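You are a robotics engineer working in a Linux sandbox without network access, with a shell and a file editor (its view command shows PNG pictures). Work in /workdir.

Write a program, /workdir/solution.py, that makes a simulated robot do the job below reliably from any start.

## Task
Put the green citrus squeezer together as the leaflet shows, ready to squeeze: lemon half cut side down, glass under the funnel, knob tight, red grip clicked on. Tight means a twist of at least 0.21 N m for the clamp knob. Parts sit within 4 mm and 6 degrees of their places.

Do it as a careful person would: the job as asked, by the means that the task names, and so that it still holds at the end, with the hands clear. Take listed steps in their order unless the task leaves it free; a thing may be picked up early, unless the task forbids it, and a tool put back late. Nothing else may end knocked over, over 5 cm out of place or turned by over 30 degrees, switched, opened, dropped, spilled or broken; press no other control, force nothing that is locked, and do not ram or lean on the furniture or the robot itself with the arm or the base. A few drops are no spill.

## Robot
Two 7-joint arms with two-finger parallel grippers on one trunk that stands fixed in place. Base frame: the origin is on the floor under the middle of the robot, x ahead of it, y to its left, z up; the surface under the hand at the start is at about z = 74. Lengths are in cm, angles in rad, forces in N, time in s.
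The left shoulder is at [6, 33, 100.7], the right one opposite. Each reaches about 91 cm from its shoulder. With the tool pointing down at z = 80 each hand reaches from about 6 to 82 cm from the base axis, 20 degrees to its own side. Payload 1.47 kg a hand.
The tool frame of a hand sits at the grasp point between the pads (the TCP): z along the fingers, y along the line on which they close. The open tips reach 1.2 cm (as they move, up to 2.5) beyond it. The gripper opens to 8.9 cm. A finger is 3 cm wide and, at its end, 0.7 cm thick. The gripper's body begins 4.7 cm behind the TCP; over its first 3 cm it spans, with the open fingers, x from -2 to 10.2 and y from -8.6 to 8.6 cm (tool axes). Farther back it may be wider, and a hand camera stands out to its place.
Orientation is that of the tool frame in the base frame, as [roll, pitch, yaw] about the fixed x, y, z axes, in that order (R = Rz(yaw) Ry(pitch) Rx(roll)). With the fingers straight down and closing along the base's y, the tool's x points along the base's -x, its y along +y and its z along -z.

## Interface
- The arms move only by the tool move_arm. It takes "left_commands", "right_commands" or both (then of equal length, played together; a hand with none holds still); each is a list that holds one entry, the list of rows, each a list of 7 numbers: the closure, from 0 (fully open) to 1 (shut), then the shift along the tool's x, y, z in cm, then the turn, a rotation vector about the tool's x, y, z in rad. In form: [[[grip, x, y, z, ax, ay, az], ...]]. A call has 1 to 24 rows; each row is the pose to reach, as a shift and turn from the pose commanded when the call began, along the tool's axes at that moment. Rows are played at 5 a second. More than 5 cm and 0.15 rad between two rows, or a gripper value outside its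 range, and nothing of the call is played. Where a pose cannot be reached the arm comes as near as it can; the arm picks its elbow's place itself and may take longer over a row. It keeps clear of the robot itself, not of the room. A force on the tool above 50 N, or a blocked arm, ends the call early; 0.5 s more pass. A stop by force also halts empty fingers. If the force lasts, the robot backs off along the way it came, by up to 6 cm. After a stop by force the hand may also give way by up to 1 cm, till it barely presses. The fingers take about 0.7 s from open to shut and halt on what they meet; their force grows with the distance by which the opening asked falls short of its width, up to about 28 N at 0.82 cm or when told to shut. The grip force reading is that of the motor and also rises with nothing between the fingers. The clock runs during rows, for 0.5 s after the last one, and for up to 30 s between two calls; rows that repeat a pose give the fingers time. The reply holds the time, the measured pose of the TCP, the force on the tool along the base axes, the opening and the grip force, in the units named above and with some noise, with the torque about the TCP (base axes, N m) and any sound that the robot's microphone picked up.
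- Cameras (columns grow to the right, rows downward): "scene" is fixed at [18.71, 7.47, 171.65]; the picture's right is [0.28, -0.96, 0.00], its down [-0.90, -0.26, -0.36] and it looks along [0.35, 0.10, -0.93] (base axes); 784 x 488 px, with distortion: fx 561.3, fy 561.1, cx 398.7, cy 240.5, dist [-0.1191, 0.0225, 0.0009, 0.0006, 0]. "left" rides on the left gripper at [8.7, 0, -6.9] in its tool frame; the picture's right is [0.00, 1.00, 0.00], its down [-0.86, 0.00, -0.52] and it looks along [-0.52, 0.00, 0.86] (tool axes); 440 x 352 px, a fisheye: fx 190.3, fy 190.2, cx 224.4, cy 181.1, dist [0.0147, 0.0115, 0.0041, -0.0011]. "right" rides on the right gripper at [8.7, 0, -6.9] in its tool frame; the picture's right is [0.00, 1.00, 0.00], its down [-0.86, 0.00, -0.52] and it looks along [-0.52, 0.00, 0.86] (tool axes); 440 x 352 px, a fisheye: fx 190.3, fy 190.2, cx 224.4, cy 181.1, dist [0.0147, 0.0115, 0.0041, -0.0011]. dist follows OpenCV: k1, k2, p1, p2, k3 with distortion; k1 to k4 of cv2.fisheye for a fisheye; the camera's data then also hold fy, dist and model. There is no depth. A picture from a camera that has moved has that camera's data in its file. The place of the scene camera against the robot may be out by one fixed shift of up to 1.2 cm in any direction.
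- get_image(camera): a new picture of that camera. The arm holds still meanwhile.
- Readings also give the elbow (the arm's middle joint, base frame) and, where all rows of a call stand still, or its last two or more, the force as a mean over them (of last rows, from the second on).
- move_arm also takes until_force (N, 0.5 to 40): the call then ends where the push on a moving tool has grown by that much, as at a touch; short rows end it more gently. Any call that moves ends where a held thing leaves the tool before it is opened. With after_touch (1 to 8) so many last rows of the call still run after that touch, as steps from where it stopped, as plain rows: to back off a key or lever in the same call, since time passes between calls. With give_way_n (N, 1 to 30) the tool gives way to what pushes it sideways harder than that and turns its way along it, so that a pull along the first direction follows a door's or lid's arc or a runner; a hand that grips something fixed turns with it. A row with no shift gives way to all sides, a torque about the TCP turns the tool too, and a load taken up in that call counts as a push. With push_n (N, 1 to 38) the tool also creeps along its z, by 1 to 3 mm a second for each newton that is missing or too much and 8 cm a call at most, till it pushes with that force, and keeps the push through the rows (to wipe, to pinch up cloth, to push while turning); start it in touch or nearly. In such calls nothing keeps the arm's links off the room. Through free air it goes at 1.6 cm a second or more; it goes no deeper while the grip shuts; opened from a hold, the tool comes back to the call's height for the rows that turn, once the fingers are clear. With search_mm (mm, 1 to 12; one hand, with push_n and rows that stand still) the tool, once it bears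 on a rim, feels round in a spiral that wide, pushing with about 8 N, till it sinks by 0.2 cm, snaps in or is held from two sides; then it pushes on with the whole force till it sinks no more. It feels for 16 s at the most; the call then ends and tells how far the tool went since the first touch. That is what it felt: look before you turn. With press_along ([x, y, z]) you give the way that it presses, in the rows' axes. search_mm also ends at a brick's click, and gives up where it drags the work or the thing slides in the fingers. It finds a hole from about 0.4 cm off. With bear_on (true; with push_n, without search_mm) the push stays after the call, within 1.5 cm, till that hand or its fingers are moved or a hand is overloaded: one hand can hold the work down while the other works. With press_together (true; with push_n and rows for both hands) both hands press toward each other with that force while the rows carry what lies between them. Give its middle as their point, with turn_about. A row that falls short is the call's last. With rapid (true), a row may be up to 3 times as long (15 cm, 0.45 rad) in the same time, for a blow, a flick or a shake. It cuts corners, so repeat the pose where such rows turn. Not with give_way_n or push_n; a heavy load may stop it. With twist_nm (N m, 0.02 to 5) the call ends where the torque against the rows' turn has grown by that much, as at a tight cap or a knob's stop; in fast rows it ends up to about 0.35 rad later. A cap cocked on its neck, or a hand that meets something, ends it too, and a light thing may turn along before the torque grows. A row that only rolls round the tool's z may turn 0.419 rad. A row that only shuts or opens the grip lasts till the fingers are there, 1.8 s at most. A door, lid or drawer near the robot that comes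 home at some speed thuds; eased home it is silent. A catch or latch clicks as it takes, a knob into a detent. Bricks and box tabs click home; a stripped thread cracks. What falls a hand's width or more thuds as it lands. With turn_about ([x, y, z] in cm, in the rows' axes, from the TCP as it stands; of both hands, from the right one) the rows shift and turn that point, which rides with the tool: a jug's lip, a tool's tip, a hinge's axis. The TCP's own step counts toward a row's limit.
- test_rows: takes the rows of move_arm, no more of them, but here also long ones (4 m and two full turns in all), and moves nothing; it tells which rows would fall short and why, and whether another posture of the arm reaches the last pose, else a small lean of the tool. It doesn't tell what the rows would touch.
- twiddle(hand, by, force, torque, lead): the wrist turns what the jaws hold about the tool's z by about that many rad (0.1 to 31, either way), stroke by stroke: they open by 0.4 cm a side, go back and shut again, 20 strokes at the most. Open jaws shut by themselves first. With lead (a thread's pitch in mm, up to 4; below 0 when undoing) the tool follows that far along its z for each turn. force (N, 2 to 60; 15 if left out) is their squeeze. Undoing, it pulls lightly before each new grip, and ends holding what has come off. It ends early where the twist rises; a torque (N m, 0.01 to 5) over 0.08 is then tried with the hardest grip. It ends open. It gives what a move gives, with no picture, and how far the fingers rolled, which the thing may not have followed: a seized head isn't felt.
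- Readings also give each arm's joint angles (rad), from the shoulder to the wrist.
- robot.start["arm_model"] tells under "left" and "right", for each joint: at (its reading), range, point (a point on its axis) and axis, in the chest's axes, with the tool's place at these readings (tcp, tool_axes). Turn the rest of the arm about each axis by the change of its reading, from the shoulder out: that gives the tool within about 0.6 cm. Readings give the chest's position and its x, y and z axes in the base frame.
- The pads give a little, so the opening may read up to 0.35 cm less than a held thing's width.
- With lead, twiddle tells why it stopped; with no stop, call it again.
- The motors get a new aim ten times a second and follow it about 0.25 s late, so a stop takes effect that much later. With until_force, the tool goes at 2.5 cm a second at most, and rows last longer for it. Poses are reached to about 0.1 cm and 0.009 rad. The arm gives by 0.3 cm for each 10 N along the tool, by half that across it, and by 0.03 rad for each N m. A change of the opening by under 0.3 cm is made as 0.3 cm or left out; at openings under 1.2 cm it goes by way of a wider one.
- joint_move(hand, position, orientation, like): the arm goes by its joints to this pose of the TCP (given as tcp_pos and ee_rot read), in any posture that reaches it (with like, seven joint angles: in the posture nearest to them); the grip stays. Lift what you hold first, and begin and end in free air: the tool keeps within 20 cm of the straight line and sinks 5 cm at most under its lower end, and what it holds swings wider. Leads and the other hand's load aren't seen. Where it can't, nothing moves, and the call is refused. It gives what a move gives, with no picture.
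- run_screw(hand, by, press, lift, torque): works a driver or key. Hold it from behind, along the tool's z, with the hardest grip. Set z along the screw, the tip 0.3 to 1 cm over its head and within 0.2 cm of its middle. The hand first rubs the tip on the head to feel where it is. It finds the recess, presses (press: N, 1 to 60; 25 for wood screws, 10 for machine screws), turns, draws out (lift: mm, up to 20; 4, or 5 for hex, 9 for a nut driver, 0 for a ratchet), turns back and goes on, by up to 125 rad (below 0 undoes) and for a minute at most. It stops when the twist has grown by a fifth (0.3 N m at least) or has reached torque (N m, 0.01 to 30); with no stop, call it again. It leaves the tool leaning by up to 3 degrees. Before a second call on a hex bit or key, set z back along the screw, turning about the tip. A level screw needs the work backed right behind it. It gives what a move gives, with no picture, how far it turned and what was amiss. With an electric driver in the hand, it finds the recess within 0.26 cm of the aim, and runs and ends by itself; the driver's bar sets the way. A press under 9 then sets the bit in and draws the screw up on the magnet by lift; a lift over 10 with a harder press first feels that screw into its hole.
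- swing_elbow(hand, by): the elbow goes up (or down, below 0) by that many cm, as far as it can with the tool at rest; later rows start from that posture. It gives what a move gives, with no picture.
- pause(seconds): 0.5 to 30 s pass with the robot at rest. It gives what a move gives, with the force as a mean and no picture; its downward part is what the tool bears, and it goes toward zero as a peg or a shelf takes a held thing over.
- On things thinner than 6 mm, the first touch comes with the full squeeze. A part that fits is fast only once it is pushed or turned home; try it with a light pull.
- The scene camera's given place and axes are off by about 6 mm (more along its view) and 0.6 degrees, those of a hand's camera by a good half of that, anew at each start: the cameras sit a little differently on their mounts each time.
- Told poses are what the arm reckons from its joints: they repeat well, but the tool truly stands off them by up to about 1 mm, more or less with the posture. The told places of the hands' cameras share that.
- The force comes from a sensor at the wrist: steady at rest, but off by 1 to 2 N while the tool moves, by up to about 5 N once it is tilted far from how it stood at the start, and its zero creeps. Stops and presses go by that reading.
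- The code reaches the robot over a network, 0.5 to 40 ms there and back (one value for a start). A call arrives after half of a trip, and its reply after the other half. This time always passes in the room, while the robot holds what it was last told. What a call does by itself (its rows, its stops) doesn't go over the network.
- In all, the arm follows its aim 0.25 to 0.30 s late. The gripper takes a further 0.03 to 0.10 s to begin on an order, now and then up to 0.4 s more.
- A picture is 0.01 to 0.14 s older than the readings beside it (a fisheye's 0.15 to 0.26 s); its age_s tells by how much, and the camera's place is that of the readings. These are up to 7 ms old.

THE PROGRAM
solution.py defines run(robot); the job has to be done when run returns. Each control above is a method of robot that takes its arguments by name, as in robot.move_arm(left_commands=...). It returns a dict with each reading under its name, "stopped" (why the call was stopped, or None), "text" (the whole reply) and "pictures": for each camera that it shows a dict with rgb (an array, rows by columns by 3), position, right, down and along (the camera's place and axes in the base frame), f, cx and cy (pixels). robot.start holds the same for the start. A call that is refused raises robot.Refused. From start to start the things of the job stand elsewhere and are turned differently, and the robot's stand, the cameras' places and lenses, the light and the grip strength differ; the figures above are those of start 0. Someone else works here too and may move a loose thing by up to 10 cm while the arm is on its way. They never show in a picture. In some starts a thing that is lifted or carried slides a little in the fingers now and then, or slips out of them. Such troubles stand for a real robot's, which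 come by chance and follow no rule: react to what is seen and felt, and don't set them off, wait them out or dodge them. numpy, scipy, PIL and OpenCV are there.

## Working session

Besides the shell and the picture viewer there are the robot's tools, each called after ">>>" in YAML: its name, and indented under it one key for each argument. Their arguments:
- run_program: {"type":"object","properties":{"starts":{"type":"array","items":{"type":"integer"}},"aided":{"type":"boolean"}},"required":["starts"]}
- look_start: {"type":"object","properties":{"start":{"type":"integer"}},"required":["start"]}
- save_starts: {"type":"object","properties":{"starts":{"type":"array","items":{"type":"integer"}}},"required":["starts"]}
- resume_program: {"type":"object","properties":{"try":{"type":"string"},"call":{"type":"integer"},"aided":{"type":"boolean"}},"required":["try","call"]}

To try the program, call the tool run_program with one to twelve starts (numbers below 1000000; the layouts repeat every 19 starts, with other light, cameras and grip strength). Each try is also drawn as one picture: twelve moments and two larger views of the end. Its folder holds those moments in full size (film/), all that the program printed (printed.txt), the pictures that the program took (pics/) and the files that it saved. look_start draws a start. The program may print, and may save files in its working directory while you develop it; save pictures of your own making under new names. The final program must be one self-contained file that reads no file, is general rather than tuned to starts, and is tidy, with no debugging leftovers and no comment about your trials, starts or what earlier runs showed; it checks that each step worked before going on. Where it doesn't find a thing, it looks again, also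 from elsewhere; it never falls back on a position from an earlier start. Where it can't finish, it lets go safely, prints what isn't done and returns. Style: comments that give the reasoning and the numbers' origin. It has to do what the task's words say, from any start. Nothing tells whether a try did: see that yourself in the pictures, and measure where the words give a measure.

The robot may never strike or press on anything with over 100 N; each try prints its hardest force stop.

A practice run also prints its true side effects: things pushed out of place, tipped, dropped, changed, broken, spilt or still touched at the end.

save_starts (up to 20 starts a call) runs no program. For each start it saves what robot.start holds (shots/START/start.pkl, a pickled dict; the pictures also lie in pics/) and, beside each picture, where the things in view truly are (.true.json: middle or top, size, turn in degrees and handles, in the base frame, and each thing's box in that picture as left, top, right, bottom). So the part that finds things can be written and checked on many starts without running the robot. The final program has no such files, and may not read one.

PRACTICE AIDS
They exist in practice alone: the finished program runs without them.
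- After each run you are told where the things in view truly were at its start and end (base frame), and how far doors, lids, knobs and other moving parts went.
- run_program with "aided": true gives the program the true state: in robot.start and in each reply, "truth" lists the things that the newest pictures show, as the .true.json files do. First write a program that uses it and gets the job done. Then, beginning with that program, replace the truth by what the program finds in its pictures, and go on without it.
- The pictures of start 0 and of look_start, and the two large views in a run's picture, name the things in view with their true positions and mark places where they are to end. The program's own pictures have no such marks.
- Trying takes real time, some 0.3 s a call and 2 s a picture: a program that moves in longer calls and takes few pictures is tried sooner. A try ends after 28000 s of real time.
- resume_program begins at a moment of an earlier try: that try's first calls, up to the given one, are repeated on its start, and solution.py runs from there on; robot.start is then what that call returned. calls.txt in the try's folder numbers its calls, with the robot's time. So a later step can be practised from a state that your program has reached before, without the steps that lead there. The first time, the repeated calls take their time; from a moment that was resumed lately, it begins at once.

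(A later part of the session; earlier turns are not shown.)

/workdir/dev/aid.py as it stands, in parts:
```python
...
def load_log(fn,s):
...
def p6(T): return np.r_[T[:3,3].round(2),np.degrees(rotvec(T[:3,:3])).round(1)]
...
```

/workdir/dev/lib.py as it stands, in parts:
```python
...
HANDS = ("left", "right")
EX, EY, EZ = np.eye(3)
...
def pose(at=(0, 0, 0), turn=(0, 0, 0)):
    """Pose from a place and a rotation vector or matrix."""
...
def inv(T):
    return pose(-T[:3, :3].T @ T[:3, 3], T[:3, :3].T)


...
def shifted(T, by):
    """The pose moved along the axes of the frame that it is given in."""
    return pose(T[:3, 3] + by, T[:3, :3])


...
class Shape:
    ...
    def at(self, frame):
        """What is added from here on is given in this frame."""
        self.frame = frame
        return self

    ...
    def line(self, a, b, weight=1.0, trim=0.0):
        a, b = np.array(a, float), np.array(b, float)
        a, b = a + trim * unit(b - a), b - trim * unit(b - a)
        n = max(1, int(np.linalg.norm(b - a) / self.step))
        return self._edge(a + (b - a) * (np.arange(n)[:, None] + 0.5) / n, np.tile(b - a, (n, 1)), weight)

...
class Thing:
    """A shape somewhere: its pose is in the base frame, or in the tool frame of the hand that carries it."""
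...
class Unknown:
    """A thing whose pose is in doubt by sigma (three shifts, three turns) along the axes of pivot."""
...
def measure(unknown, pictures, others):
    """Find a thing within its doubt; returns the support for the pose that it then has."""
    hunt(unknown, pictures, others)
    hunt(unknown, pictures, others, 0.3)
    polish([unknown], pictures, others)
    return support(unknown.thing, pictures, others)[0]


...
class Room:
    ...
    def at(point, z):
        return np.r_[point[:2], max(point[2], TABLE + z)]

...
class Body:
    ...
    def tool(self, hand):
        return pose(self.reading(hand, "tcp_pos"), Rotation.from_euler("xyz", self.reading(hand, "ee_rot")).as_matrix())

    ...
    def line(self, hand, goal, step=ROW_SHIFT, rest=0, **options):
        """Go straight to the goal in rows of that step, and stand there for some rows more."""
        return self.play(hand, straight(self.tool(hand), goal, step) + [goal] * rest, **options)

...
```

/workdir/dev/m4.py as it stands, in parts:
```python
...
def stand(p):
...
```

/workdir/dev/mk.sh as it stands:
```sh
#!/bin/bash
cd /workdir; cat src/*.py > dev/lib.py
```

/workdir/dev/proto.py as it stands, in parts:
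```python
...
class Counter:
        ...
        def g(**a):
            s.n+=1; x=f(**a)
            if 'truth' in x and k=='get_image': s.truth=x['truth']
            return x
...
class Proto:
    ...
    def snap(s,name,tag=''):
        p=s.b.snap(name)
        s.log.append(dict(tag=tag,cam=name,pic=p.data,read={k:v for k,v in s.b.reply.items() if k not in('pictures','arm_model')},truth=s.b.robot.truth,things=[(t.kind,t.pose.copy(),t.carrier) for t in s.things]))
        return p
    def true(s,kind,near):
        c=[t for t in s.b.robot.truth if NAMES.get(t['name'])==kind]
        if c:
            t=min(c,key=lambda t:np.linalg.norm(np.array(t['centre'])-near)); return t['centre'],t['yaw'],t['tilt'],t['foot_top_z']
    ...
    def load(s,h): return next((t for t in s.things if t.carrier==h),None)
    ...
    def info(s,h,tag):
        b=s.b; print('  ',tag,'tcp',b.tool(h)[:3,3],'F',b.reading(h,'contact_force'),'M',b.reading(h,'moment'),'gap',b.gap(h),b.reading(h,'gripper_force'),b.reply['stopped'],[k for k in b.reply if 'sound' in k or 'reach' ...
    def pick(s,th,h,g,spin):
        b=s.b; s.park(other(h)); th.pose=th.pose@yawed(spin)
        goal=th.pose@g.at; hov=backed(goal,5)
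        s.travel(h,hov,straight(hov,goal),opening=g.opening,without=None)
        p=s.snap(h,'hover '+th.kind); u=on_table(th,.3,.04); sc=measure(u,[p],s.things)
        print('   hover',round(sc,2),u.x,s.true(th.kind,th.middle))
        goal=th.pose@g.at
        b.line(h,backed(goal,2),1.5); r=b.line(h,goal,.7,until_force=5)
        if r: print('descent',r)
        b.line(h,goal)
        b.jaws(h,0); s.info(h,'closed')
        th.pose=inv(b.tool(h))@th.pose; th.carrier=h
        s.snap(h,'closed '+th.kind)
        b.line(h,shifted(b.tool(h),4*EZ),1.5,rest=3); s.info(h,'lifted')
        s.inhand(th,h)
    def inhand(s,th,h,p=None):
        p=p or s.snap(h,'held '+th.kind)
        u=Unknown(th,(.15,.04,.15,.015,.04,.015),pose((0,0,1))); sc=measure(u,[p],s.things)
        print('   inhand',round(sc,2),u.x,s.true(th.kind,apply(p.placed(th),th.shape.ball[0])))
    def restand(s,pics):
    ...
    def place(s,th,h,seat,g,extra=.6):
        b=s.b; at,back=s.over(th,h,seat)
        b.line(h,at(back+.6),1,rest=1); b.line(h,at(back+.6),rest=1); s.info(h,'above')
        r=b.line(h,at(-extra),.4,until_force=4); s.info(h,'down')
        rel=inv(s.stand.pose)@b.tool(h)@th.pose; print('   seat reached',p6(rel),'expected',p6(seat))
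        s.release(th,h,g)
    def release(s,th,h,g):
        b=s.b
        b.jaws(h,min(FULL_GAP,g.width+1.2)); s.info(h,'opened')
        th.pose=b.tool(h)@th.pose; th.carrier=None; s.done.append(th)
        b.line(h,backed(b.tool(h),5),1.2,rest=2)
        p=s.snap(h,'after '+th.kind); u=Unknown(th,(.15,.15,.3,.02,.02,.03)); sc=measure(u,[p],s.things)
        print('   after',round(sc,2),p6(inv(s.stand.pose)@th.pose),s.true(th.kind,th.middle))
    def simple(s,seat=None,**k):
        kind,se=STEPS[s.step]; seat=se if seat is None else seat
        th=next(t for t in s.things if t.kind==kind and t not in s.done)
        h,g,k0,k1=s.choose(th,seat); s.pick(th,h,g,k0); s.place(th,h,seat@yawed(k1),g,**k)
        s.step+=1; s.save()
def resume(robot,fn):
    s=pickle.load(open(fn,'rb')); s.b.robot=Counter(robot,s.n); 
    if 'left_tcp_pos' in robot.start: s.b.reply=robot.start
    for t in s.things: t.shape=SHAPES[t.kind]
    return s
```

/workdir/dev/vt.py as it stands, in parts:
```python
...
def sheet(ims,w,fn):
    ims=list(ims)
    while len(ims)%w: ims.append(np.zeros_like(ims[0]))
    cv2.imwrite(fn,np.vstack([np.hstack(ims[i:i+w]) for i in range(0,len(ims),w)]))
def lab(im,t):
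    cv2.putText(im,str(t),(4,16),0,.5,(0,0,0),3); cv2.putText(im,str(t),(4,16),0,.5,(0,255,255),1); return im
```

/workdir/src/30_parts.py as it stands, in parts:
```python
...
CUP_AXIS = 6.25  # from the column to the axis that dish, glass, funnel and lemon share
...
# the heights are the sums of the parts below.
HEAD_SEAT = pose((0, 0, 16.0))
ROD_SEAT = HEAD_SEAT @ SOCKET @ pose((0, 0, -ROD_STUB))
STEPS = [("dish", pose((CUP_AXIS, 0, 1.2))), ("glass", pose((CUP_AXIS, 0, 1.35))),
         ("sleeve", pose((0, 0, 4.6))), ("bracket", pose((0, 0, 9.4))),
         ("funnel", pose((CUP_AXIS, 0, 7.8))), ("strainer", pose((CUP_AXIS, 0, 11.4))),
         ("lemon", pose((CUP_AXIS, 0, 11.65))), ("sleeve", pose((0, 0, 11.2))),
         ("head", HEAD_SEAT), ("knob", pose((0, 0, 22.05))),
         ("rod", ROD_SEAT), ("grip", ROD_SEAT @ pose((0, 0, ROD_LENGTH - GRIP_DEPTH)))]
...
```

>>> run_program:
  starts: [0]
  aided: true

```text
start 0: the program crashed; ended at 134 s after 85 calls; force stops 0; side effects: squeezer funnel is still touched; picture: runs/007_start0/film.png
truly, at the start (base frame, cm): squeezer stand middle [57.6, 10.0, 85.8], turned -87.0 degrees; drip dish middle [40.8, 22.4, 74.7], turned 119.0 degrees; juice glass middle [38.8, 44.5, 76.8], turned 64.0 degrees; spacer sleeve middle [66.4, 32.8, 76.4], turned 38.0 degrees; spacer sleeve middle [49.8, 21.1, 76.4], turned -106.0 degrees; funnel bracket middle [52.4, 47.2, 74.9], turned 87.0 degrees; juice funnel middle [57.9, 34.1, 76.2], turned -44.0 degrees; round strainer middle [36.4, -17.1, 74.8], turned 117.0 degrees; small lemon half middle [45.3, -11.2, 75.7], turned 104.0 degrees; squeezer head middle [53.2, -2.5, 78.1], turned -95.0 degrees; lever rod middle [60.6, -15.5, 74.7],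 turned 69.0 degrees; clamp knob middle [40.6, 2.9, 75.0], turned 63.0 degrees; lever grip middle [66.3, -5.0, 75.2], turned 137.0 degrees
truly, at the end (base frame, cm): squeezer stand middle [57.6, 10.0, 85.8], turned -87.0 degrees; drip dish middle [56.0, 9.8, 76.1], turned -179.0 degrees; juice glass middle [56.1, 9.9, 78.5], turned 76.0 degrees; spacer sleeve middle [62.3, 10.2, 81.2], turned -120.0 degrees; spacer sleeve middle [49.8, 21.1, 76.4], turned -106.0 degrees; funnel bracket middle [57.9, 10.0, 84.4], turned -87.0 degrees; juice funnel middle [58.1, 34.1, 80.2], turned -44.0 degrees; round strainer middle [36.4, -17.1, 74.8], turned 117.0 degrees; small lemon half middle [45.3, -11.2, 75.7], turned 104.0 degrees; squeezer head middle [53.2, -2.5, 78.1], turned -95.0 degrees; lever rod middle [60.6, -15.5, 74.7], turned 69.0 degrees; clamp knob middle [40.6, 2.9, 75.0], turned 63.0 degrees; lever grip middle [66.3, -5.0, 75.2], turned 137.0 degrees; citrus squeezer leaflet middle [85.2, 17.1, 87.3], turned -90.0 degrees; mill bridge middle [64.2, 65.5, 74.5], turned -90.0 degrees; thumb nut middle [50.2, 67.0, 74.6], turned -90.0 degrees
 [-0.1   0.09  0.09] gap 2.71 27.8 None [] 
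   inhand 0.57 [ 0.033 -0.011 -0.01  -0.    -0.    -0.006] ([52.4, 47.2, 78.8], 87.0, 0, [77.9, 79.7])
   inhand 0.6 [ 0.007 -0.001  0.019 -0.     0.002  0.002] ([57.8, 9.9, 100.2], -87.0, 0, [99.3, 101.1])
   stand 0.74 [ 0.025 -0.081  0.015 -0.     0.    -0.002] ([57.6, 10.0, 85.8], -87.0, 0, [74.0, 97.7])
   above tcp [ 61.24  10.09 101.6 ] F [ 0.4 -0.5 -0.9] M [0.06 0.03 0.05] gap 2.71 27.8 None [] 
   down tcp [61.31 10.21 92.04] F [ 0.   0.3 -0.5] M [0.12 0.05 0.09] gap 2.71 28.2 stopped in row 24 (left hand): the force on the tool changed by as much as was asked; the commanded pose now lies on the row's line, as far along as the tool got [] 
   seat reached [-0.04 -0.08 14.78  0.2   0.1   0.  ] expected [0.  0.  9.4 0.  0.  0. ]
   opened tcp [61.33 10.09 92.05] F [ 0.6 -0.6  0.1] M [0.06 0.09 0.05] gap 3.96 0.0 None [] 
   after 0.22 [ 0.16  0.11 14.73 -1.   -1.2  -1.4 ] ([57.9, 10.0, 84.4], -87.0, 2, [83.3, 85.5])
== step 4 call 75 clock 120.7
funnel choice 3.59 left 6 4.19 2.88
   hover 0.7 [ 0.043  0.283 -0.074 -0.    -0.    -0.   ] ([57.9, 34.1, 76.2], -44.0, 0, [74.0, 78.4])
   closed tcp [58.12 33.91 79.92] F [0.8 0.1 0.7] M [-0.07  0.06  0.07] gap 7.01 27.7 None [] 
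   lifted tcp [58.17 33.94 83.9 ] F [ 0.7 -0.1 -0.2] M [-0.03  0.08  0.06] gap 7.01 27.5 None [] 
   inhand 0.57 [ 0.114 -0.018 -0.139 -0.005  0.021  0.003] ([58.1, 34.1, 80.2], -44.0, 1, [77.9, 82.5])
Traceback (most recent call last):
  File "solution.py", line 8, in run
    for k in range(5): s.simple()
                       ~~~~~~~~^^
  File "/workdir/dev/proto.py", line 105, in simple
    h,g,k0,k1=s.choose(th,seat); s.pick(th,h,g,k0); s.place(th,h,seat@yawed(k1),g,**k)
                                                    ~~~~~~~^^^^^^^^^^^^^^^^^^^^^^^^^^^
  File "/workdir/dev/proto.py", line 90, in place
    b=s.b; at,back=s.over(th,h,seat)
                   ~~~~~~^^^^^^^^^^^
  File "/workdir/dev/proto.py", line 86, in over
    s.travel(h,at(back+1.5),straight(at(back+1.5),at(0.3)))
    ~~~~~~~~^^^^^^^^^^^^^^^^^^^^^^^^^^^^^^^^^^^^^^^^^^^^^^^
  File "/workdir/dev/proto.py", line 41, in travel
    if path is None: raise RuntimeError('no route')
                     ^^^^^^^^^^^^^^^^^^^^^^^^^^^^^^
RuntimeError: no route
```

```bash
cd /workdir; cat runs/007_start0/printed.txt | cut -c1-230; cat runs/007_start0/calls.txt | sed -n 1,90p | tr '\n' ';'
```

```text
== step 0 call 2 clock 5.8
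dish choice 0.99 left 2 2.36 0.79
   hover 0.54 [ 0.001  0.008 -0.009 -0.    -0.    -0.   ] ([40.8, 22.4, 74.7], 119.0, 0, [74.0, 75.4])
   closed tcp [40.92 22.38 76.45] F [0.1 0.1 0.4] M [0.   0.02 0.  ] gap 5.95 26.8 None [] 
   lifted tcp [40.97 22.46 80.47] F [ 0.   0.1 -0.2] M [0. 0. 0.] gap 5.95 28.3 None [] 
   inhand 0.51 [ 0.029  0.047 -0.006 -0.003  0.032 -0.   ] ([40.8, 22.4, 78.7], 119.0, 0, [78.0, 79.4])
   inhand 0.61 [ 0.072  0.01  -0.14   0.     0.027  0.   ] ([55.9, 9.7, 77.7], -178.0, 2, [76.8, 78.5])
   stand 0.55 [ 0.065  0.021  0.053  0.     0.    -0.014] ([57.6, 10.0, 85.8], -87.0, 0, [74.0, 97.7])
   above tcp [56.15  9.98 78.53] F [ 0.2  0.6 -0.2] M [-0.09  0.02  0.01] gap 5.95 27.6 None [] 
   down tcp [56.22  9.94 78.03] F [0.2 0.2 1. ] M [-0.03  0.   -0.01] gap 5.95 27.6 stopped in row 4 (left hand): the force on the tool changed by as much as was asked; the commanded pose now lies on the row's line, as far along a
   seat reached [ 6.16  0.01  1.59  0.1  -0.2  44.8 ] expected [ 6.25  0.    1.2   0.    0.   45.  ]
   opened tcp [56.13  9.95 78.  ] F [0.1 0.2 0.3] M [-0.03  0.02  0.  ] gap 7.13 0.1 None [] 
   after 0.83 [ 6.18 -0.04  1.65  0.4  -1.2  44.8 ] ([56.0, 9.8, 76.1], -179.0, 0, [75.4, 76.8])
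== step 1 call 19 clock 27.5
glass choice 0.49 left 2 3.93 0.52
   hover 0.49 [-0.068  0.065 -0.029 -0.     0.     0.   ] ([38.8, 44.5, 76.8], 64.0, 0, [74.0, 79.6])
   closed tcp [38.83 44.55 79.92] F [0.6 0.1 0.6] M [-0.04  0.05  0.  ] gap 5.11 28.0 None [] 
   lifted tcp [38.8  44.6  83.97] F [ 0.2  0.2 -1. ] M [-0.03  0.03  0.  ] gap 5.11 28.0 None [] 
   inhand 0.65 [-0.062  0.048  0.075 -0.01  -0.017 -0.001] ([38.8, 44.5, 80.9], 64.0, 1, [78.0, 83.7])
   inhand 0.47 [ 0.146  0.035 -0.133 -0.017  0.031 -0.   ] ([56.1, 9.9, 81.1], 76.0, 1, [78.2, 84.0])
   stand 0.6 [ 0.015  0.165  0.061  0.    -0.     0.008] ([57.6, 10.0, 85.8], -87.0, 0, [74.0, 97.7])
   above tcp [56.18 10.19 83.34] F [ 0.1  0.2 -0.8] M [-0.04  0.    0.  ] gap 5.11 28.4 None [] 
   down tcp [56.2  10.06 81.62] F [-0.4  0.5  0.3] M [-0.09 -0.05  0.01] gap 5.11 28.4 stopped in row 7 (left hand): the force on the tool changed by as much as was asked; the commanded pose now lies on the row's line, as far alon
   seat reached [ 6.14  0.07  1.56  0.4   0.3  29.9 ] expected [ 6.25  0.    1.35  0.    0.   30.  ]
   opened tcp [56.11 10.04 81.64] F [0.  0.2 0.1] M [-0.04 -0.01  0.  ] gap 6.41 0.1 None [] 
   after 0.5 [ 6.08 -0.09  1.6  -0.7   1.7  29.9 ] ([56.1, 9.9, 78.5], 77.0, 0, [75.7, 81.3])
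== step 2 call 36 clock 49.5
sleeve choice 0.4 left 1 2.09 1.57
   hover 0.82 [ 0.104  0.198 -0.02   0.    -0.    -0.   ] ([66.4, 32.8, 76.4], 38.0, 0, [74.0, 78.8])
   closed tcp [66.18 32.02 78.79] F [ 0.6 -0.5  1. ] M [-0.04  0.1   0.07] gap 2.88 28.0 None [] 
   lifted tcp [66.17 32.02 82.77] F [ 0.6 -0.3  0.7] M [-0.06  0.1   0.06] gap 2.88 27.7 None [] 
   inhand 0.97 [ 0.178 -0.001 -0.257  0.002 -0.038 -0.002] ([66.5, 32.7, 80.4], 38.0, 0, [78.0, 82.8])
   inhand 0.93 [ 0.027 -0.002 -0.034 -0.001 -0.006  0.001] ([62.4, 10.3, 101.8], -118.0, 2, [99.3, 104.2])
   stand 0.64 [-0.061  0.006 -0.007 -0.    -0.     0.015] ([57.6, 10.0, 85.8], -87.0, 0, [74.0, 97.7])
   above tcp [ 62.29  11.01 103.25] F [ 0.   0.4 -0.6] M [-0.09  0.    0.  ] gap 2.88 27.9 None [] 
   down tcp [62.26 10.98 83.67] F [-0.3 -0.6  0. ] M [-0.15  0.02 -0.01] gap 2.88 27.8 stopped in row 3 (left hand): the force on the tool changed by as much as was asked; the commanded pose now lies on the row's line, as far alon
   seat reached [ 0.04  0.09  4.74  0.3  -0.2  89.8 ] expected [ 0.   0.   4.6  0.   0.  90. ]
   opened tcp [62.26 10.99 83.66] F [-0.2  0.3 -0.7] M [-0.1  -0.02  0.01] gap 4.08 0.0 None [] 
   after 0.75 [ 0.02  0.19  4.54  0.6  -0.6  89.8 ] ([62.3, 10.2, 81.2], -118.0, 0, [78.8, 83.6])
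== step 3 call 57 clock 92.7
bracket choice 0.99 left 3 0 0
   hover 0.61 [-0.048 -0.006  0.014  0.    -0.    -0.011] ([52.4, 47.2, 74.9], 87.0, 0, [74.0, 75.8])
   closed tcp [49.08 47.48 77.05] F [0.3 0.9 1.5] M [-0.21  0.05  0.07] gap 2.71 27.8 None [] 
   lifted tcp [49.03 47.52 80.97] F [ 0.8  1.  -0.8] M [-0.1   0.09  0.09] gap 2.71 27.8 None [] 
   inhand 0.57 [ 0.033 -0.011 -0.01  -0.    -0.    -0.006] ([52.4, 47.2, 78.8], 87.0, 0, [77.9, 79.7])
   inhand 0.6 [ 0.007 -0.001  0.019 -0.     0.002  0.002] ([57.8, 9.9, 100.2], -87.0, 0, [99.3, 101.1])
   stand 0.74 [ 0.025 -0.081  0.015 -0.     0.    -0.002] ([57.6, 10.0, 85.8], -87.0, 0, [74.0, 97.7])
   above tcp [ 61.24  10.09 101.6 ] F [ 0.4 -0.5 -0.9] M [0.06 0.03 0.05] gap 2.71 27.8 None [] 
   down tcp [61.31 10.21 92.04] F [ 0.   0.3 -0.5] M [0.12 0.05 0.09] gap 2.71 28.2 stopped in row 24 (left hand): the force on the tool changed by as much as was asked; the commanded pose now lies on the row's line, as far along 
   seat reached [-0.04 -0.08 14.78  0.2   0.1   0.  ] expected [0.  0.  9.4 0.  0.  0. ]
   opened tcp [61.33 10.09 92.05] F [ 0.6 -0.6  0.1] M [0.06 0.09 0.05] gap 3.96 0.0 None [] 
   after 0.22 [ 0.16  0.11 14.73 -1.   -1.2  -1.4 ] ([57.9, 10.0, 84.4], -87.0, 2, [83.3, 85.5])
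== step 4 call 75 clock 120.7
funnel choice 3.59 left 6 4.19 2.88
   hover 0.7 [ 0.043  0.283 -0.074 -0.    -0.    -0.   ] ([57.9, 34.1, 76.2], -44.0, 0, [74.0, 78.4])
   closed tcp [58.12 33.91 79.92] F [0.8 0.1 0.7] M [-0.07  0.06  0.07] gap 7.01 27.7 None [] 
   lifted tcp [58.17 33.94 83.9 ] F [ 0.7 -0.1 -0.2] M [-0.03  0.08  0.06] gap 7.01 27.5 None [] 
   inhand 0.57 [ 0.114 -0.018 -0.139 -0.005  0.021  0.003] ([58.1, 34.1, 80.2], -44.0, 1, [77.9, 82.5])
Traceback (most recent call last):
  File "solution.py", line 8, in run
    for k in range(5): s.simple()
                       ~~~~~~~~^^
  File "/workdir/dev/proto.py", line 105, in simple
    h,g,k0,k1=s.choose(th,seat); s.pick(th,h,g,k0); s.place(th,h,seat@yawed(k1),g,**k)
                                                    ~~~~~~~^^^^^^^^^^^^^^^^^^^^^^^^^^^
  File "/workdir/dev/proto.py", line 90, in place
    b=s.b; at,back=s.over(th,h,seat)
                   ~~~~~~^^^^^^^^^^^
  File "/workdir/dev/proto.py", line 86, in over
    s.travel(h,at(back+1.5),straight(at(back+1.5),at(0.3)))
    ~~~~~~~~^^^^^^^^^^^^^^^^^^^^^^^^^^^^^^^^^^^^^^^^^^^^^^^
  File "/workdir/dev/proto.py", line 41, in travel
    if path is None: raise RuntimeError('no route')
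                     ^^^^^^^^^^^^^^^^^^^^^^^^^^^^^^
RuntimeError: no route
1 2.4 s move_arm;2 5.8 s move_arm;3 11.1 s move_arm;4 11.1 s get_image;5 12.3 s move_arm;6 13.6 s move_arm;7 14.4 s move_arm;8 16.1 s move_arm;9 16.1 s get_image;10 17.9 s move_arm;11 17.9 s get_image;12 21.2 s move_arm;13 21.3 s get_image;14 22.3 s move_arm;15 23.3 s move_arm;16 24.6 s move_arm;17 25.5 s move_arm;18 27.5 s move_arm;19 27.5 s get_image;20 31.8 s move_arm;21 31.8 s get_image;22 33.0 s move_arm;23 34.3 s move_arm;24 35.1 s move_arm;25 36.8 s move_arm;26 36.8 s get_image;27 38.5 s move_arm;28 38.6 s get_image;29 42.6 s move_arm;30 42.7 s get_image;31 43.7 s move_arm;32 44.6 s move_arm;33 46.6 s move_arm;34 47.5 s move_arm;35 49.5 s move_arm;36 49.5 s get_image;37 55.4 s move_arm;38 59.0 s move_arm;39 59.0 s get_image;40 60.2 s move_arm;41 61.5 s move_arm;42 62.3 s move_arm;43 63.4 s move_arm;44 63.5 s get_image;45 65.2 s move_arm;46 65.3 s get_image;47 70.7 s move_arm;48 75.9 s move_arm;49 75.9 s get_image;50 76.9 s move_arm;51 77.9 s move_arm;52 83.2 s move_arm;53 88.6 s move_arm;54 89.8 s move_arm;55 90.8 s move_arm;56 92.7 s move_arm;57 92.7 s get_image;58 96.4 s move_arm;59 96.5 s get_image;60 97.7 s move_arm;61 99.0 s move_arm;62 99.8 s move_arm;63 101.1 s move_arm;64 101.2 s get_image;65 102.9 s move_arm;66 103.0 s get_image;67 108.4 s move_arm;68 109.8 s move_arm;69 109.8 s get_image;70 110.9 s move_arm;71 111.8 s move_arm;72 117.8 s move_arm;73 118.7 s move_arm;74 120.7 s move_arm;75 120.7 s get_image;76 126.7 s move_arm;77 127.6 s move_arm;78 127.6 s get_image;79 128.8 s move_arm;80 130.2 s move_arm;81 130.9 s move_arm;82 132.4 s move_arm;83 132.4 s get_image;84 134.2 s move_arm;85 134.2 s get_image;
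```

View /workdir/runs/007_start0/film.png

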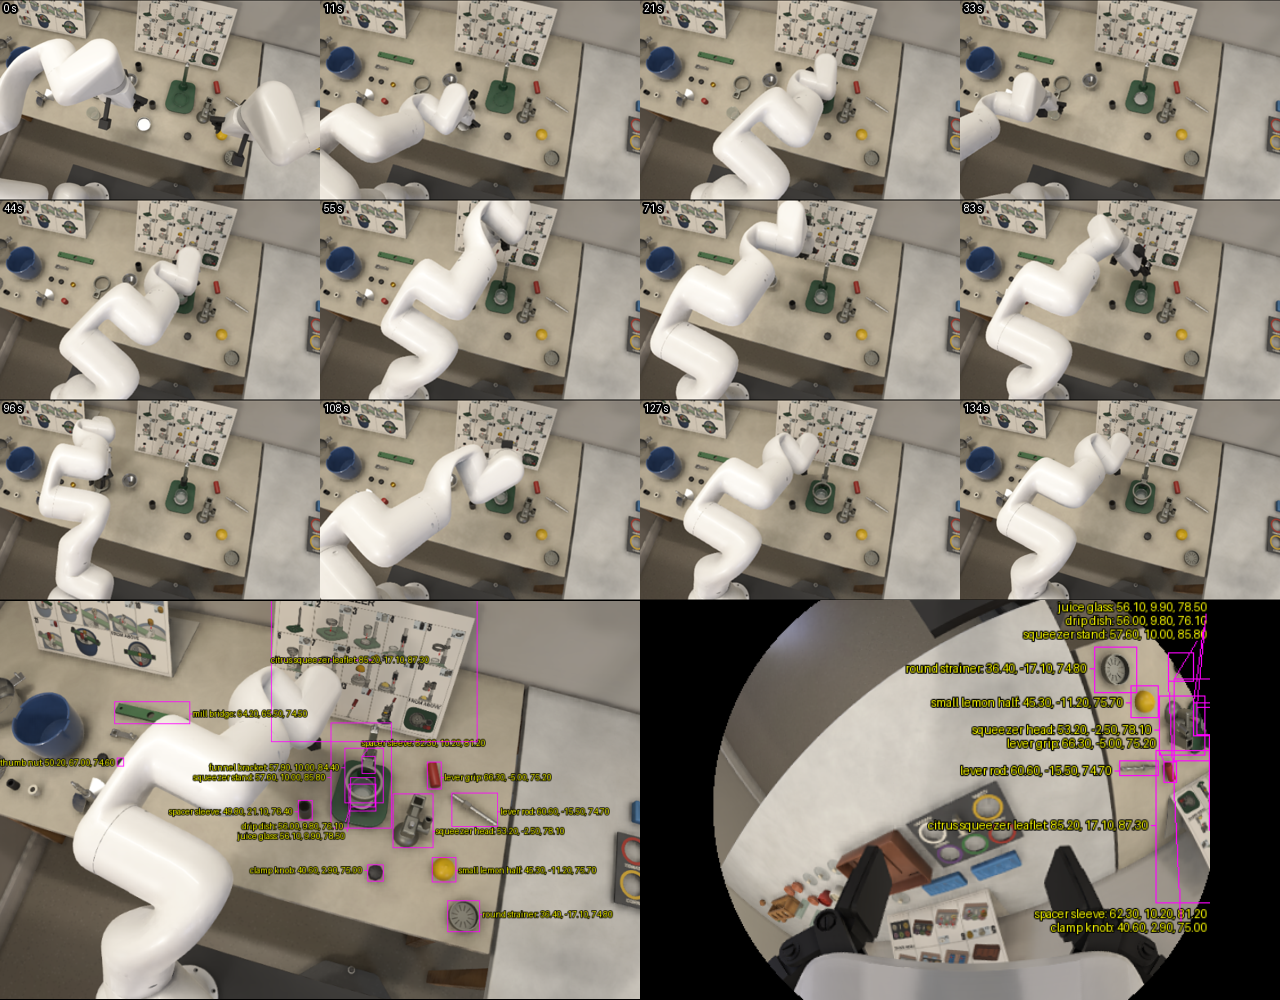

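```bash
cd /workdir/dev; cat >> aid.py <<'E'
def load_run(fn,s=0,cal='cal0.pkl'):
    b,P=load_log(fn,s)
    if cal:
        fix,_=pickle.load(open('/workdir/dev/'+cal,'rb'))
        for h in HANDS: b.cameras[h].fix=fix[h]
    for p,e in zip(P,pickle.load(open(fn,'rb'))): p.things=[Thing(*t) for t in e['things']]; p.read=e['read']
    return b,P
E
cat > t3.py <<'E'
from aid import *
b,P=load_run('/workdir/runs/007_start0/log.pkl')
ims=[]
for p in P:
    if p.tag.split()[0] in('over','after','held'):
        ims.append(lab(np.ascontiguousarray(p.rgb[...,::-1]),p.tag))
sheet(ims[:12],3,'/workdir/v/a.png')
E
python t3.py
```

```text
(no output)
```

View /workdir/v/a.png

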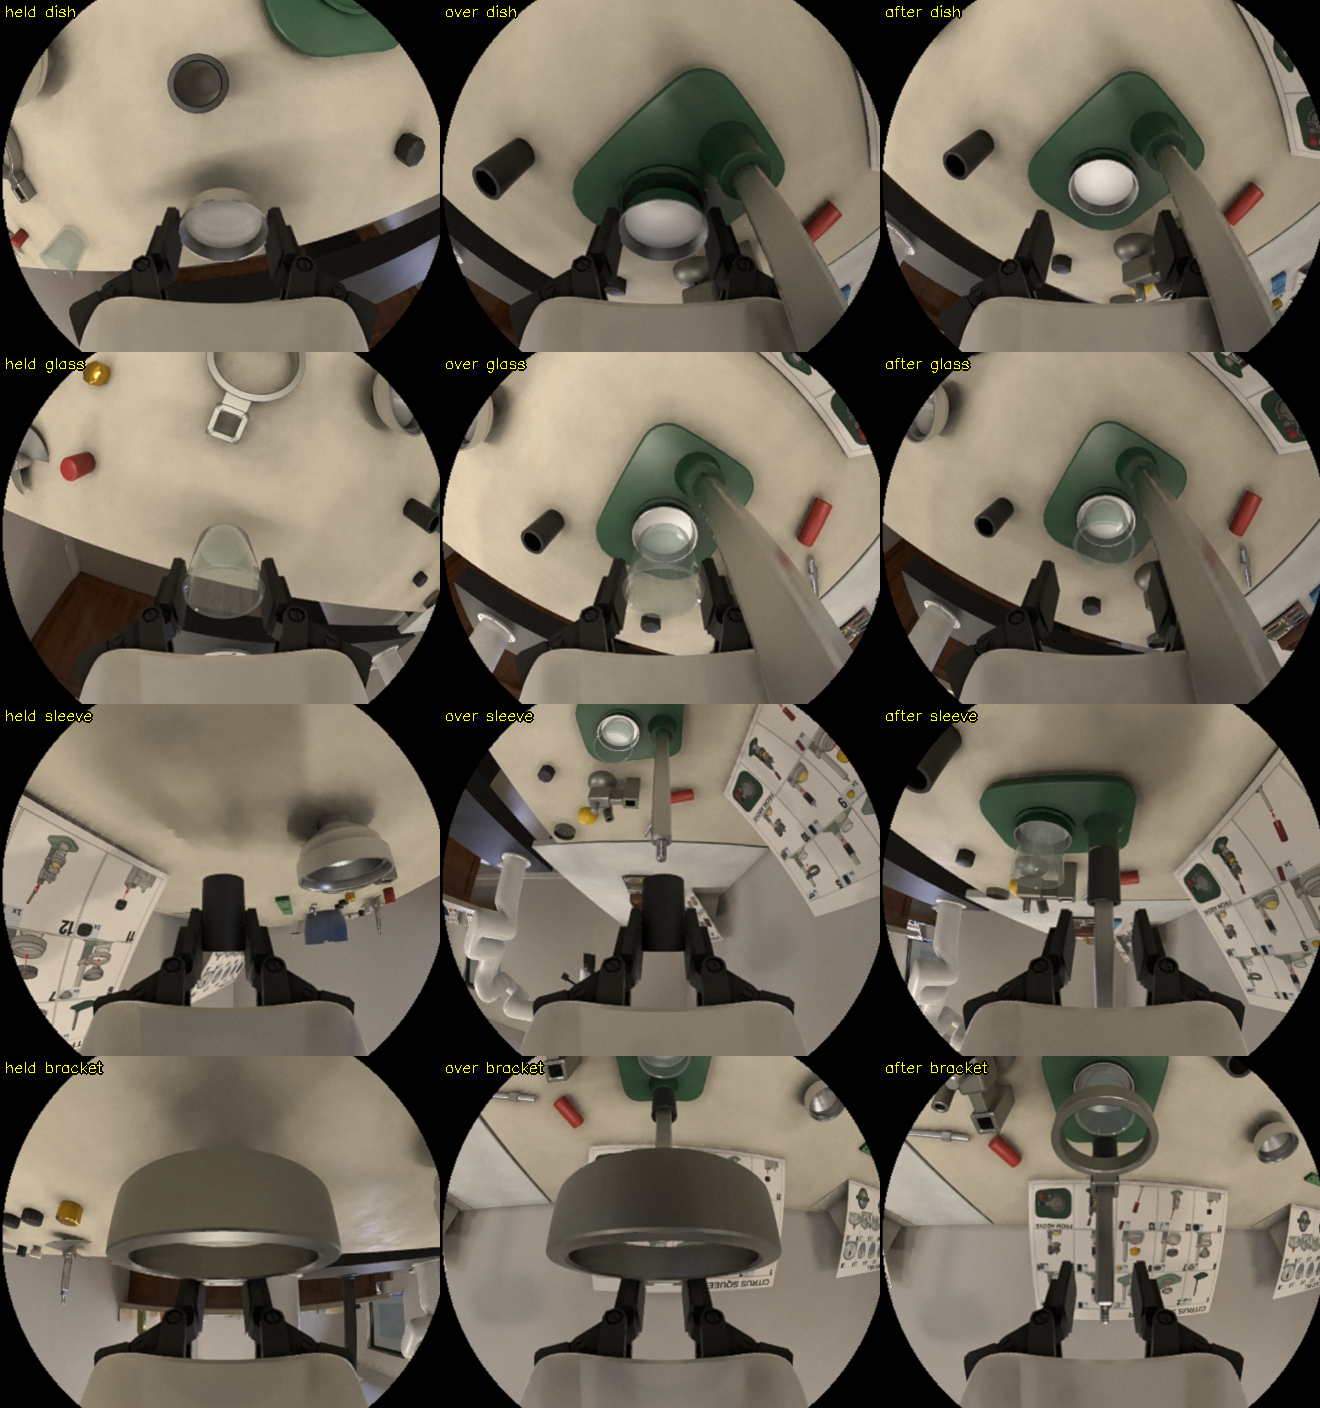

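```bash
cd /workdir/dev; python - <<'E'
p='/workdir/src/30_parts.py'
s=open(p).read()
s=s.replace("HEAD_SEAT = pose((0, 0, 16.0))","HEAD_SEAT = pose((0, 0, 16.2))")
s=s.replace('''("dish", pose((CUP_AXIS, 0, 1.2))), ("glass", pose((CUP_AXIS, 0, 1.35))),
         ("sleeve", pose((0, 0, 4.6))), ("bracket", pose((0, 0, 9.4))),
         ("funnel", pose((CUP_AXIS, 0, 7.8))), ("strainer", pose((CUP_AXIS, 0, 11.4))),
         ("lemon", pose((CUP_AXIS, 0, 11.65))), ("sleeve", pose((0, 0, 11.2))),''','''("dish", pose((CUP_AXIS, 0, 1.4))), ("glass", pose((CUP_AXIS, 0, 1.65))),
         ("sleeve", pose((0, 0, 4.8))), ("bracket", pose((0, 0, 9.6))),
         ("funnel", pose((CUP_AXIS, 0, 7.9))), ("strainer", pose((CUP_AXIS, 0, 11.4))),
         ("lemon", pose((CUP_AXIS, 0, 11.65))), ("sleeve", pose((0, 0, 11.4))),''')
open(p,'w').write(s)
p='proto.py'
s=open(p).read()
s=s.replace("""        r=b.line(h,at(-extra),.4,until_force=4); s.info(h,'down')
        rel=inv(s.stand.pose)@b.tool(h)@th.pose; print('   seat reached',p6(rel),'expected',p6(seat))
""","""        for k in range(4):
            r=b.line(h,at(-extra),.4,until_force=4); s.info(h,'down')
            rel=inv(s.stand.pose@seat)@b.tool(h)@th.pose; print('   seat reached',p6(rel))
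            if rel[2,3]<.3: break
""")
s=s.replace("b.reply['stopped'],[k","(b.reply['stopped'] or '')[:60],[k")
s=s.replace("""        u=Unknown(th,(.15,.04,.15,.015,.04,.015),pose((0,0,1))); sc=measure(u,[p],s.things)
""","""        keep=th.pose.copy(); u=Unknown(th,(.15,.04,.15,.015,.04,.015),pose((0,0,1))); sc=measure(u,[p],s.things); th.pose=keep
""")
s=s.replace("""        th.pose=inv(b.tool(h))@th.pose; th.carrier=h
        s.snap(h,'closed '+th.kind)
""","""        th.pose=inv(b.tool(h))@th.pose; th.carrier=h
        off=(th.pose@g.at)[1,3]; th.pose=shifted(th.pose,-off*EY); print('   centred',round(off,2),p6(th.pose@g.at))
        b.line(h,b.tool(h)); s.inhand(th,h,s.snap(h,'closed '+th.kind))
""")
s=s.replace("""        print('   after',round(sc,2),p6(inv(s.stand.pose)@th.pose),s.true(th.kind,th.middle))""","""        print('   after',round(sc,2),p6(inv(s.stand.pose)@th.pose),s.true(th.kind,th.middle)); th.pose=s.stand.pose@STEPS[s.step][1]""")
open(p,'w').write(s)
E
./mk.sh
cat > ../solution.py <<'E'
import sys; sys.path.insert(0,'/workdir/dev')
from proto import *
def run(robot):
    s=resume(robot,'/workdir/runs/007_start0/state_3.pkl')
    try:
        for k in range(3): s.simple()
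        s.simple(STEPS[6][1]@pose((0,0,1.1)),extra=0.1)
        s.simple(); s.simple()
    finally:
        pickle.dump(s.log,open('log.pkl','wb'))
E
```

```text
(no output)
```

>>> resume_program:
  try: "007_start0"
  call: 57
  aided: true

```text
start 0: the program ran to its end; ended at 283 s after 124 calls; force stops 0; side effects: none; picture: runs/008_start0/film.png
truly, at the start (base frame, cm): squeezer stand middle [57.6, 10.0, 85.8], turned -87.0 degrees; drip dish middle [40.8, 22.4, 74.7], turned 119.0 degrees; juice glass middle [38.8, 44.5, 76.8], turned 64.0 degrees; spacer sleeve middle [66.4, 32.8, 76.4], turned 38.0 degrees; spacer sleeve middle [49.8, 21.1, 76.4], turned -106.0 degrees; funnel bracket middle [52.4, 47.2, 74.9], turned 87.0 degrees; juice funnel middle [57.9, 34.1, 76.2], turned -44.0 degrees; round strainer middle [36.4, -17.1, 74.8], turned 117.0 degrees; small lemon half middle [45.3, -11.2, 75.7], turned 104.0 degrees; squeezer head middle [53.2, -2.5, 78.1], turned -95.0 degrees; lever rod middle [60.6, -15.5, 74.7], turned 69.0 degrees; clamp knob middle [40.6, 2.9, 75.0], turned 63.0 degrees; lever grip middle [66.3, -5.0, 75.2], turned 137.0 degrees
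truly, at the end (base frame, cm): squeezer stand middle [57.6, 10.0, 85.8], turned -87.0 degrees; drip dish middle [56.0, 9.8, 76.1], turned -179.0 degrees; juice glass middle [56.1, 9.9, 78.5], turned 77.0 degrees; spacer sleeve middle [62.3, 10.2, 81.2], turned -118.0 degrees; spacer sleeve middle [62.2, 10.2, 87.9], turned 33.0 degrees; funnel bracket middle [57.9, 10.0, 84.4], turned -87.0 degrees; juice funnel middle [56.1, 9.9, 84.2], turned -147.0 degrees; round strainer middle [56.0, 9.9, 86.6], turned -87.0 degrees; small lemon half middle [56.3, 9.9, 87.7], turned 92.0 degrees; squeezer head middle [57.6, 9.3, 98.6], turned -87.0 degrees; lever rod middle [60.6, -15.5, 74.7], turned 69.0 degrees; clamp knob middle [40.6, 2.9, 75.0], turned 63.0 degrees; lever grip middle [66.3, -5.0, 75.2], turned 137.0 degrees; citrus squeezer leaflet middle [85.2, 17.1, 87.3], turned -90.0 degrees; cup deck middle [55.7, -60.8, 75.7], turned -90.0 degrees
and 0.58 [-0.144 -0.056  0.003 -0.     0.     0.007] ([57.6, 10.0, 85.8], -87.0, 0, [74.0, 97.7])
   above tcp [ 61.41  10.17 103.35] F [ 0.4 -0.3  0.2] M [0.04 0.1  0.03] gap 2.88 27.9  [] 
   down tcp [61.47 10.16 90.23] F [-0.3  0.   3.8] M [0.07 0.   0.05] gap 2.88 28.5  [] 
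   seat reached [ 0.08 -0.02 -0.25 -0.1  -0.2   0.  ]
   opened tcp [61.39 10.13 89.92] F [ 0.5 -0.4  0.2] M [0.04 0.09 0.05] gap 4.08 0.1  [] 
   after 0.66 [ -0.02   0.04  11.13   1.    -0.6  179.9 ] ([62.2, 10.1, 87.9], 33.0, 2, [85.4, 90.3])
== step 8 call 159 clock 254.0
head choice 0.32 left 3 0 0
   hover 0.6 [ 0.083  0.157  0.039  0.     0.    -0.009] ([53.2, -2.5, 78.1], -95.0, 0, [74.0, 82.2])
   closed tcp [57.15 -2.3  79.52] F [ 0.2  0.4 -0.1] M [-0.03  0.16  0.  ] gap 2.71 28.4  [] 
   centred -0.04 [ 0.02  0.    0.   -0.5  -0.2   0.1 ]
   inhand 0.67 [ 0.151 -0.054 -0.14  -0.011 -0.008 -0.014] ([53.2, -2.5, 78.1], -96.0, 0, [74.0, 82.2])
   lifted tcp [57.2  -2.29 83.46] F [ 0.3  0.2 -3. ] M [-0.03 -0.08  0.01] gap 2.71 27.8  [] 
   inhand 0.65 [ 0.091  0.046 -0.098  0.008 -0.013 -0.005] ([53.2, -2.5, 82.1], -96.0, 0, [77.9, 86.2])
   inhand 0.58 [ 0.032  0.061 -0.032  0.009 -0.003 -0.018] ([58.6, 9.4, 103.5], -87.0, 0, [99.4, 107.6])
   stand 0.75 [ 0.229  0.084  0.007  0.     0.    -0.014] ([57.6, 10.0, 85.8], -87.0, 0, [74.0, 97.7])
   above tcp [ 62.59  10.31 104.07] F [ 0.1  0.4 -2.8] M [-0.04 -0.11  0.01] gap 2.71 27.6  [] 
   down tcp [ 62.55  10.22 101.44] F [-0.4  0.2 -2.6] M [-0.02 -0.05  0.01] gap 2.71 28.7 stopped in row 9 (left hand): the force on the tool changed  [] 
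   seat reached [ 0.08  0.06  5.51 -0.1  -0.2   0.  ]
   down tcp [ 62.54  10.21 101.44] F [-0.6  0.2 -2.2] M [-0.04 -0.01  0.01] gap 2.71 27.1 stopped in row 2 (left hand): the force on the tool changed  [] 
   seat reached [ 0.09  0.07  5.51 -0.1  -0.2   0.  ]
   down tcp [ 62.54  10.22 101.44] F [-0.4  0.2 -2.5] M [-0.05 -0.05  0.02] gap 2.71 27.0 stopped in row 3 (left hand): the force on the tool changed  [] 
   seat reached [ 0.09  0.06  5.51 -0.1  -0.2   0.  ]
   down tcp [ 62.55  10.22 101.45] F [-0.6  0.4 -2.3] M [-0.04 -0.04  0.02] gap 2.71 27.5 stopped in row 2 (left hand): the force on the tool changed  [] 
   seat reached [ 0.08  0.06  5.52 -0.1  -0.2   0.  ]
   opened tcp [ 62.56  10.22 101.47] F [0.3 0.7 0.4] M [-0.1   0.04  0.01] gap 3.89 0.1  [] 
   after 0.31 [ 0.02  0.22 21.18  1.    0.4   0.6 ] ([57.6, 9.3, 98.6], -87.0, 14, [93.4, 103.9])
== step 9 call 181 clock 282.8
```

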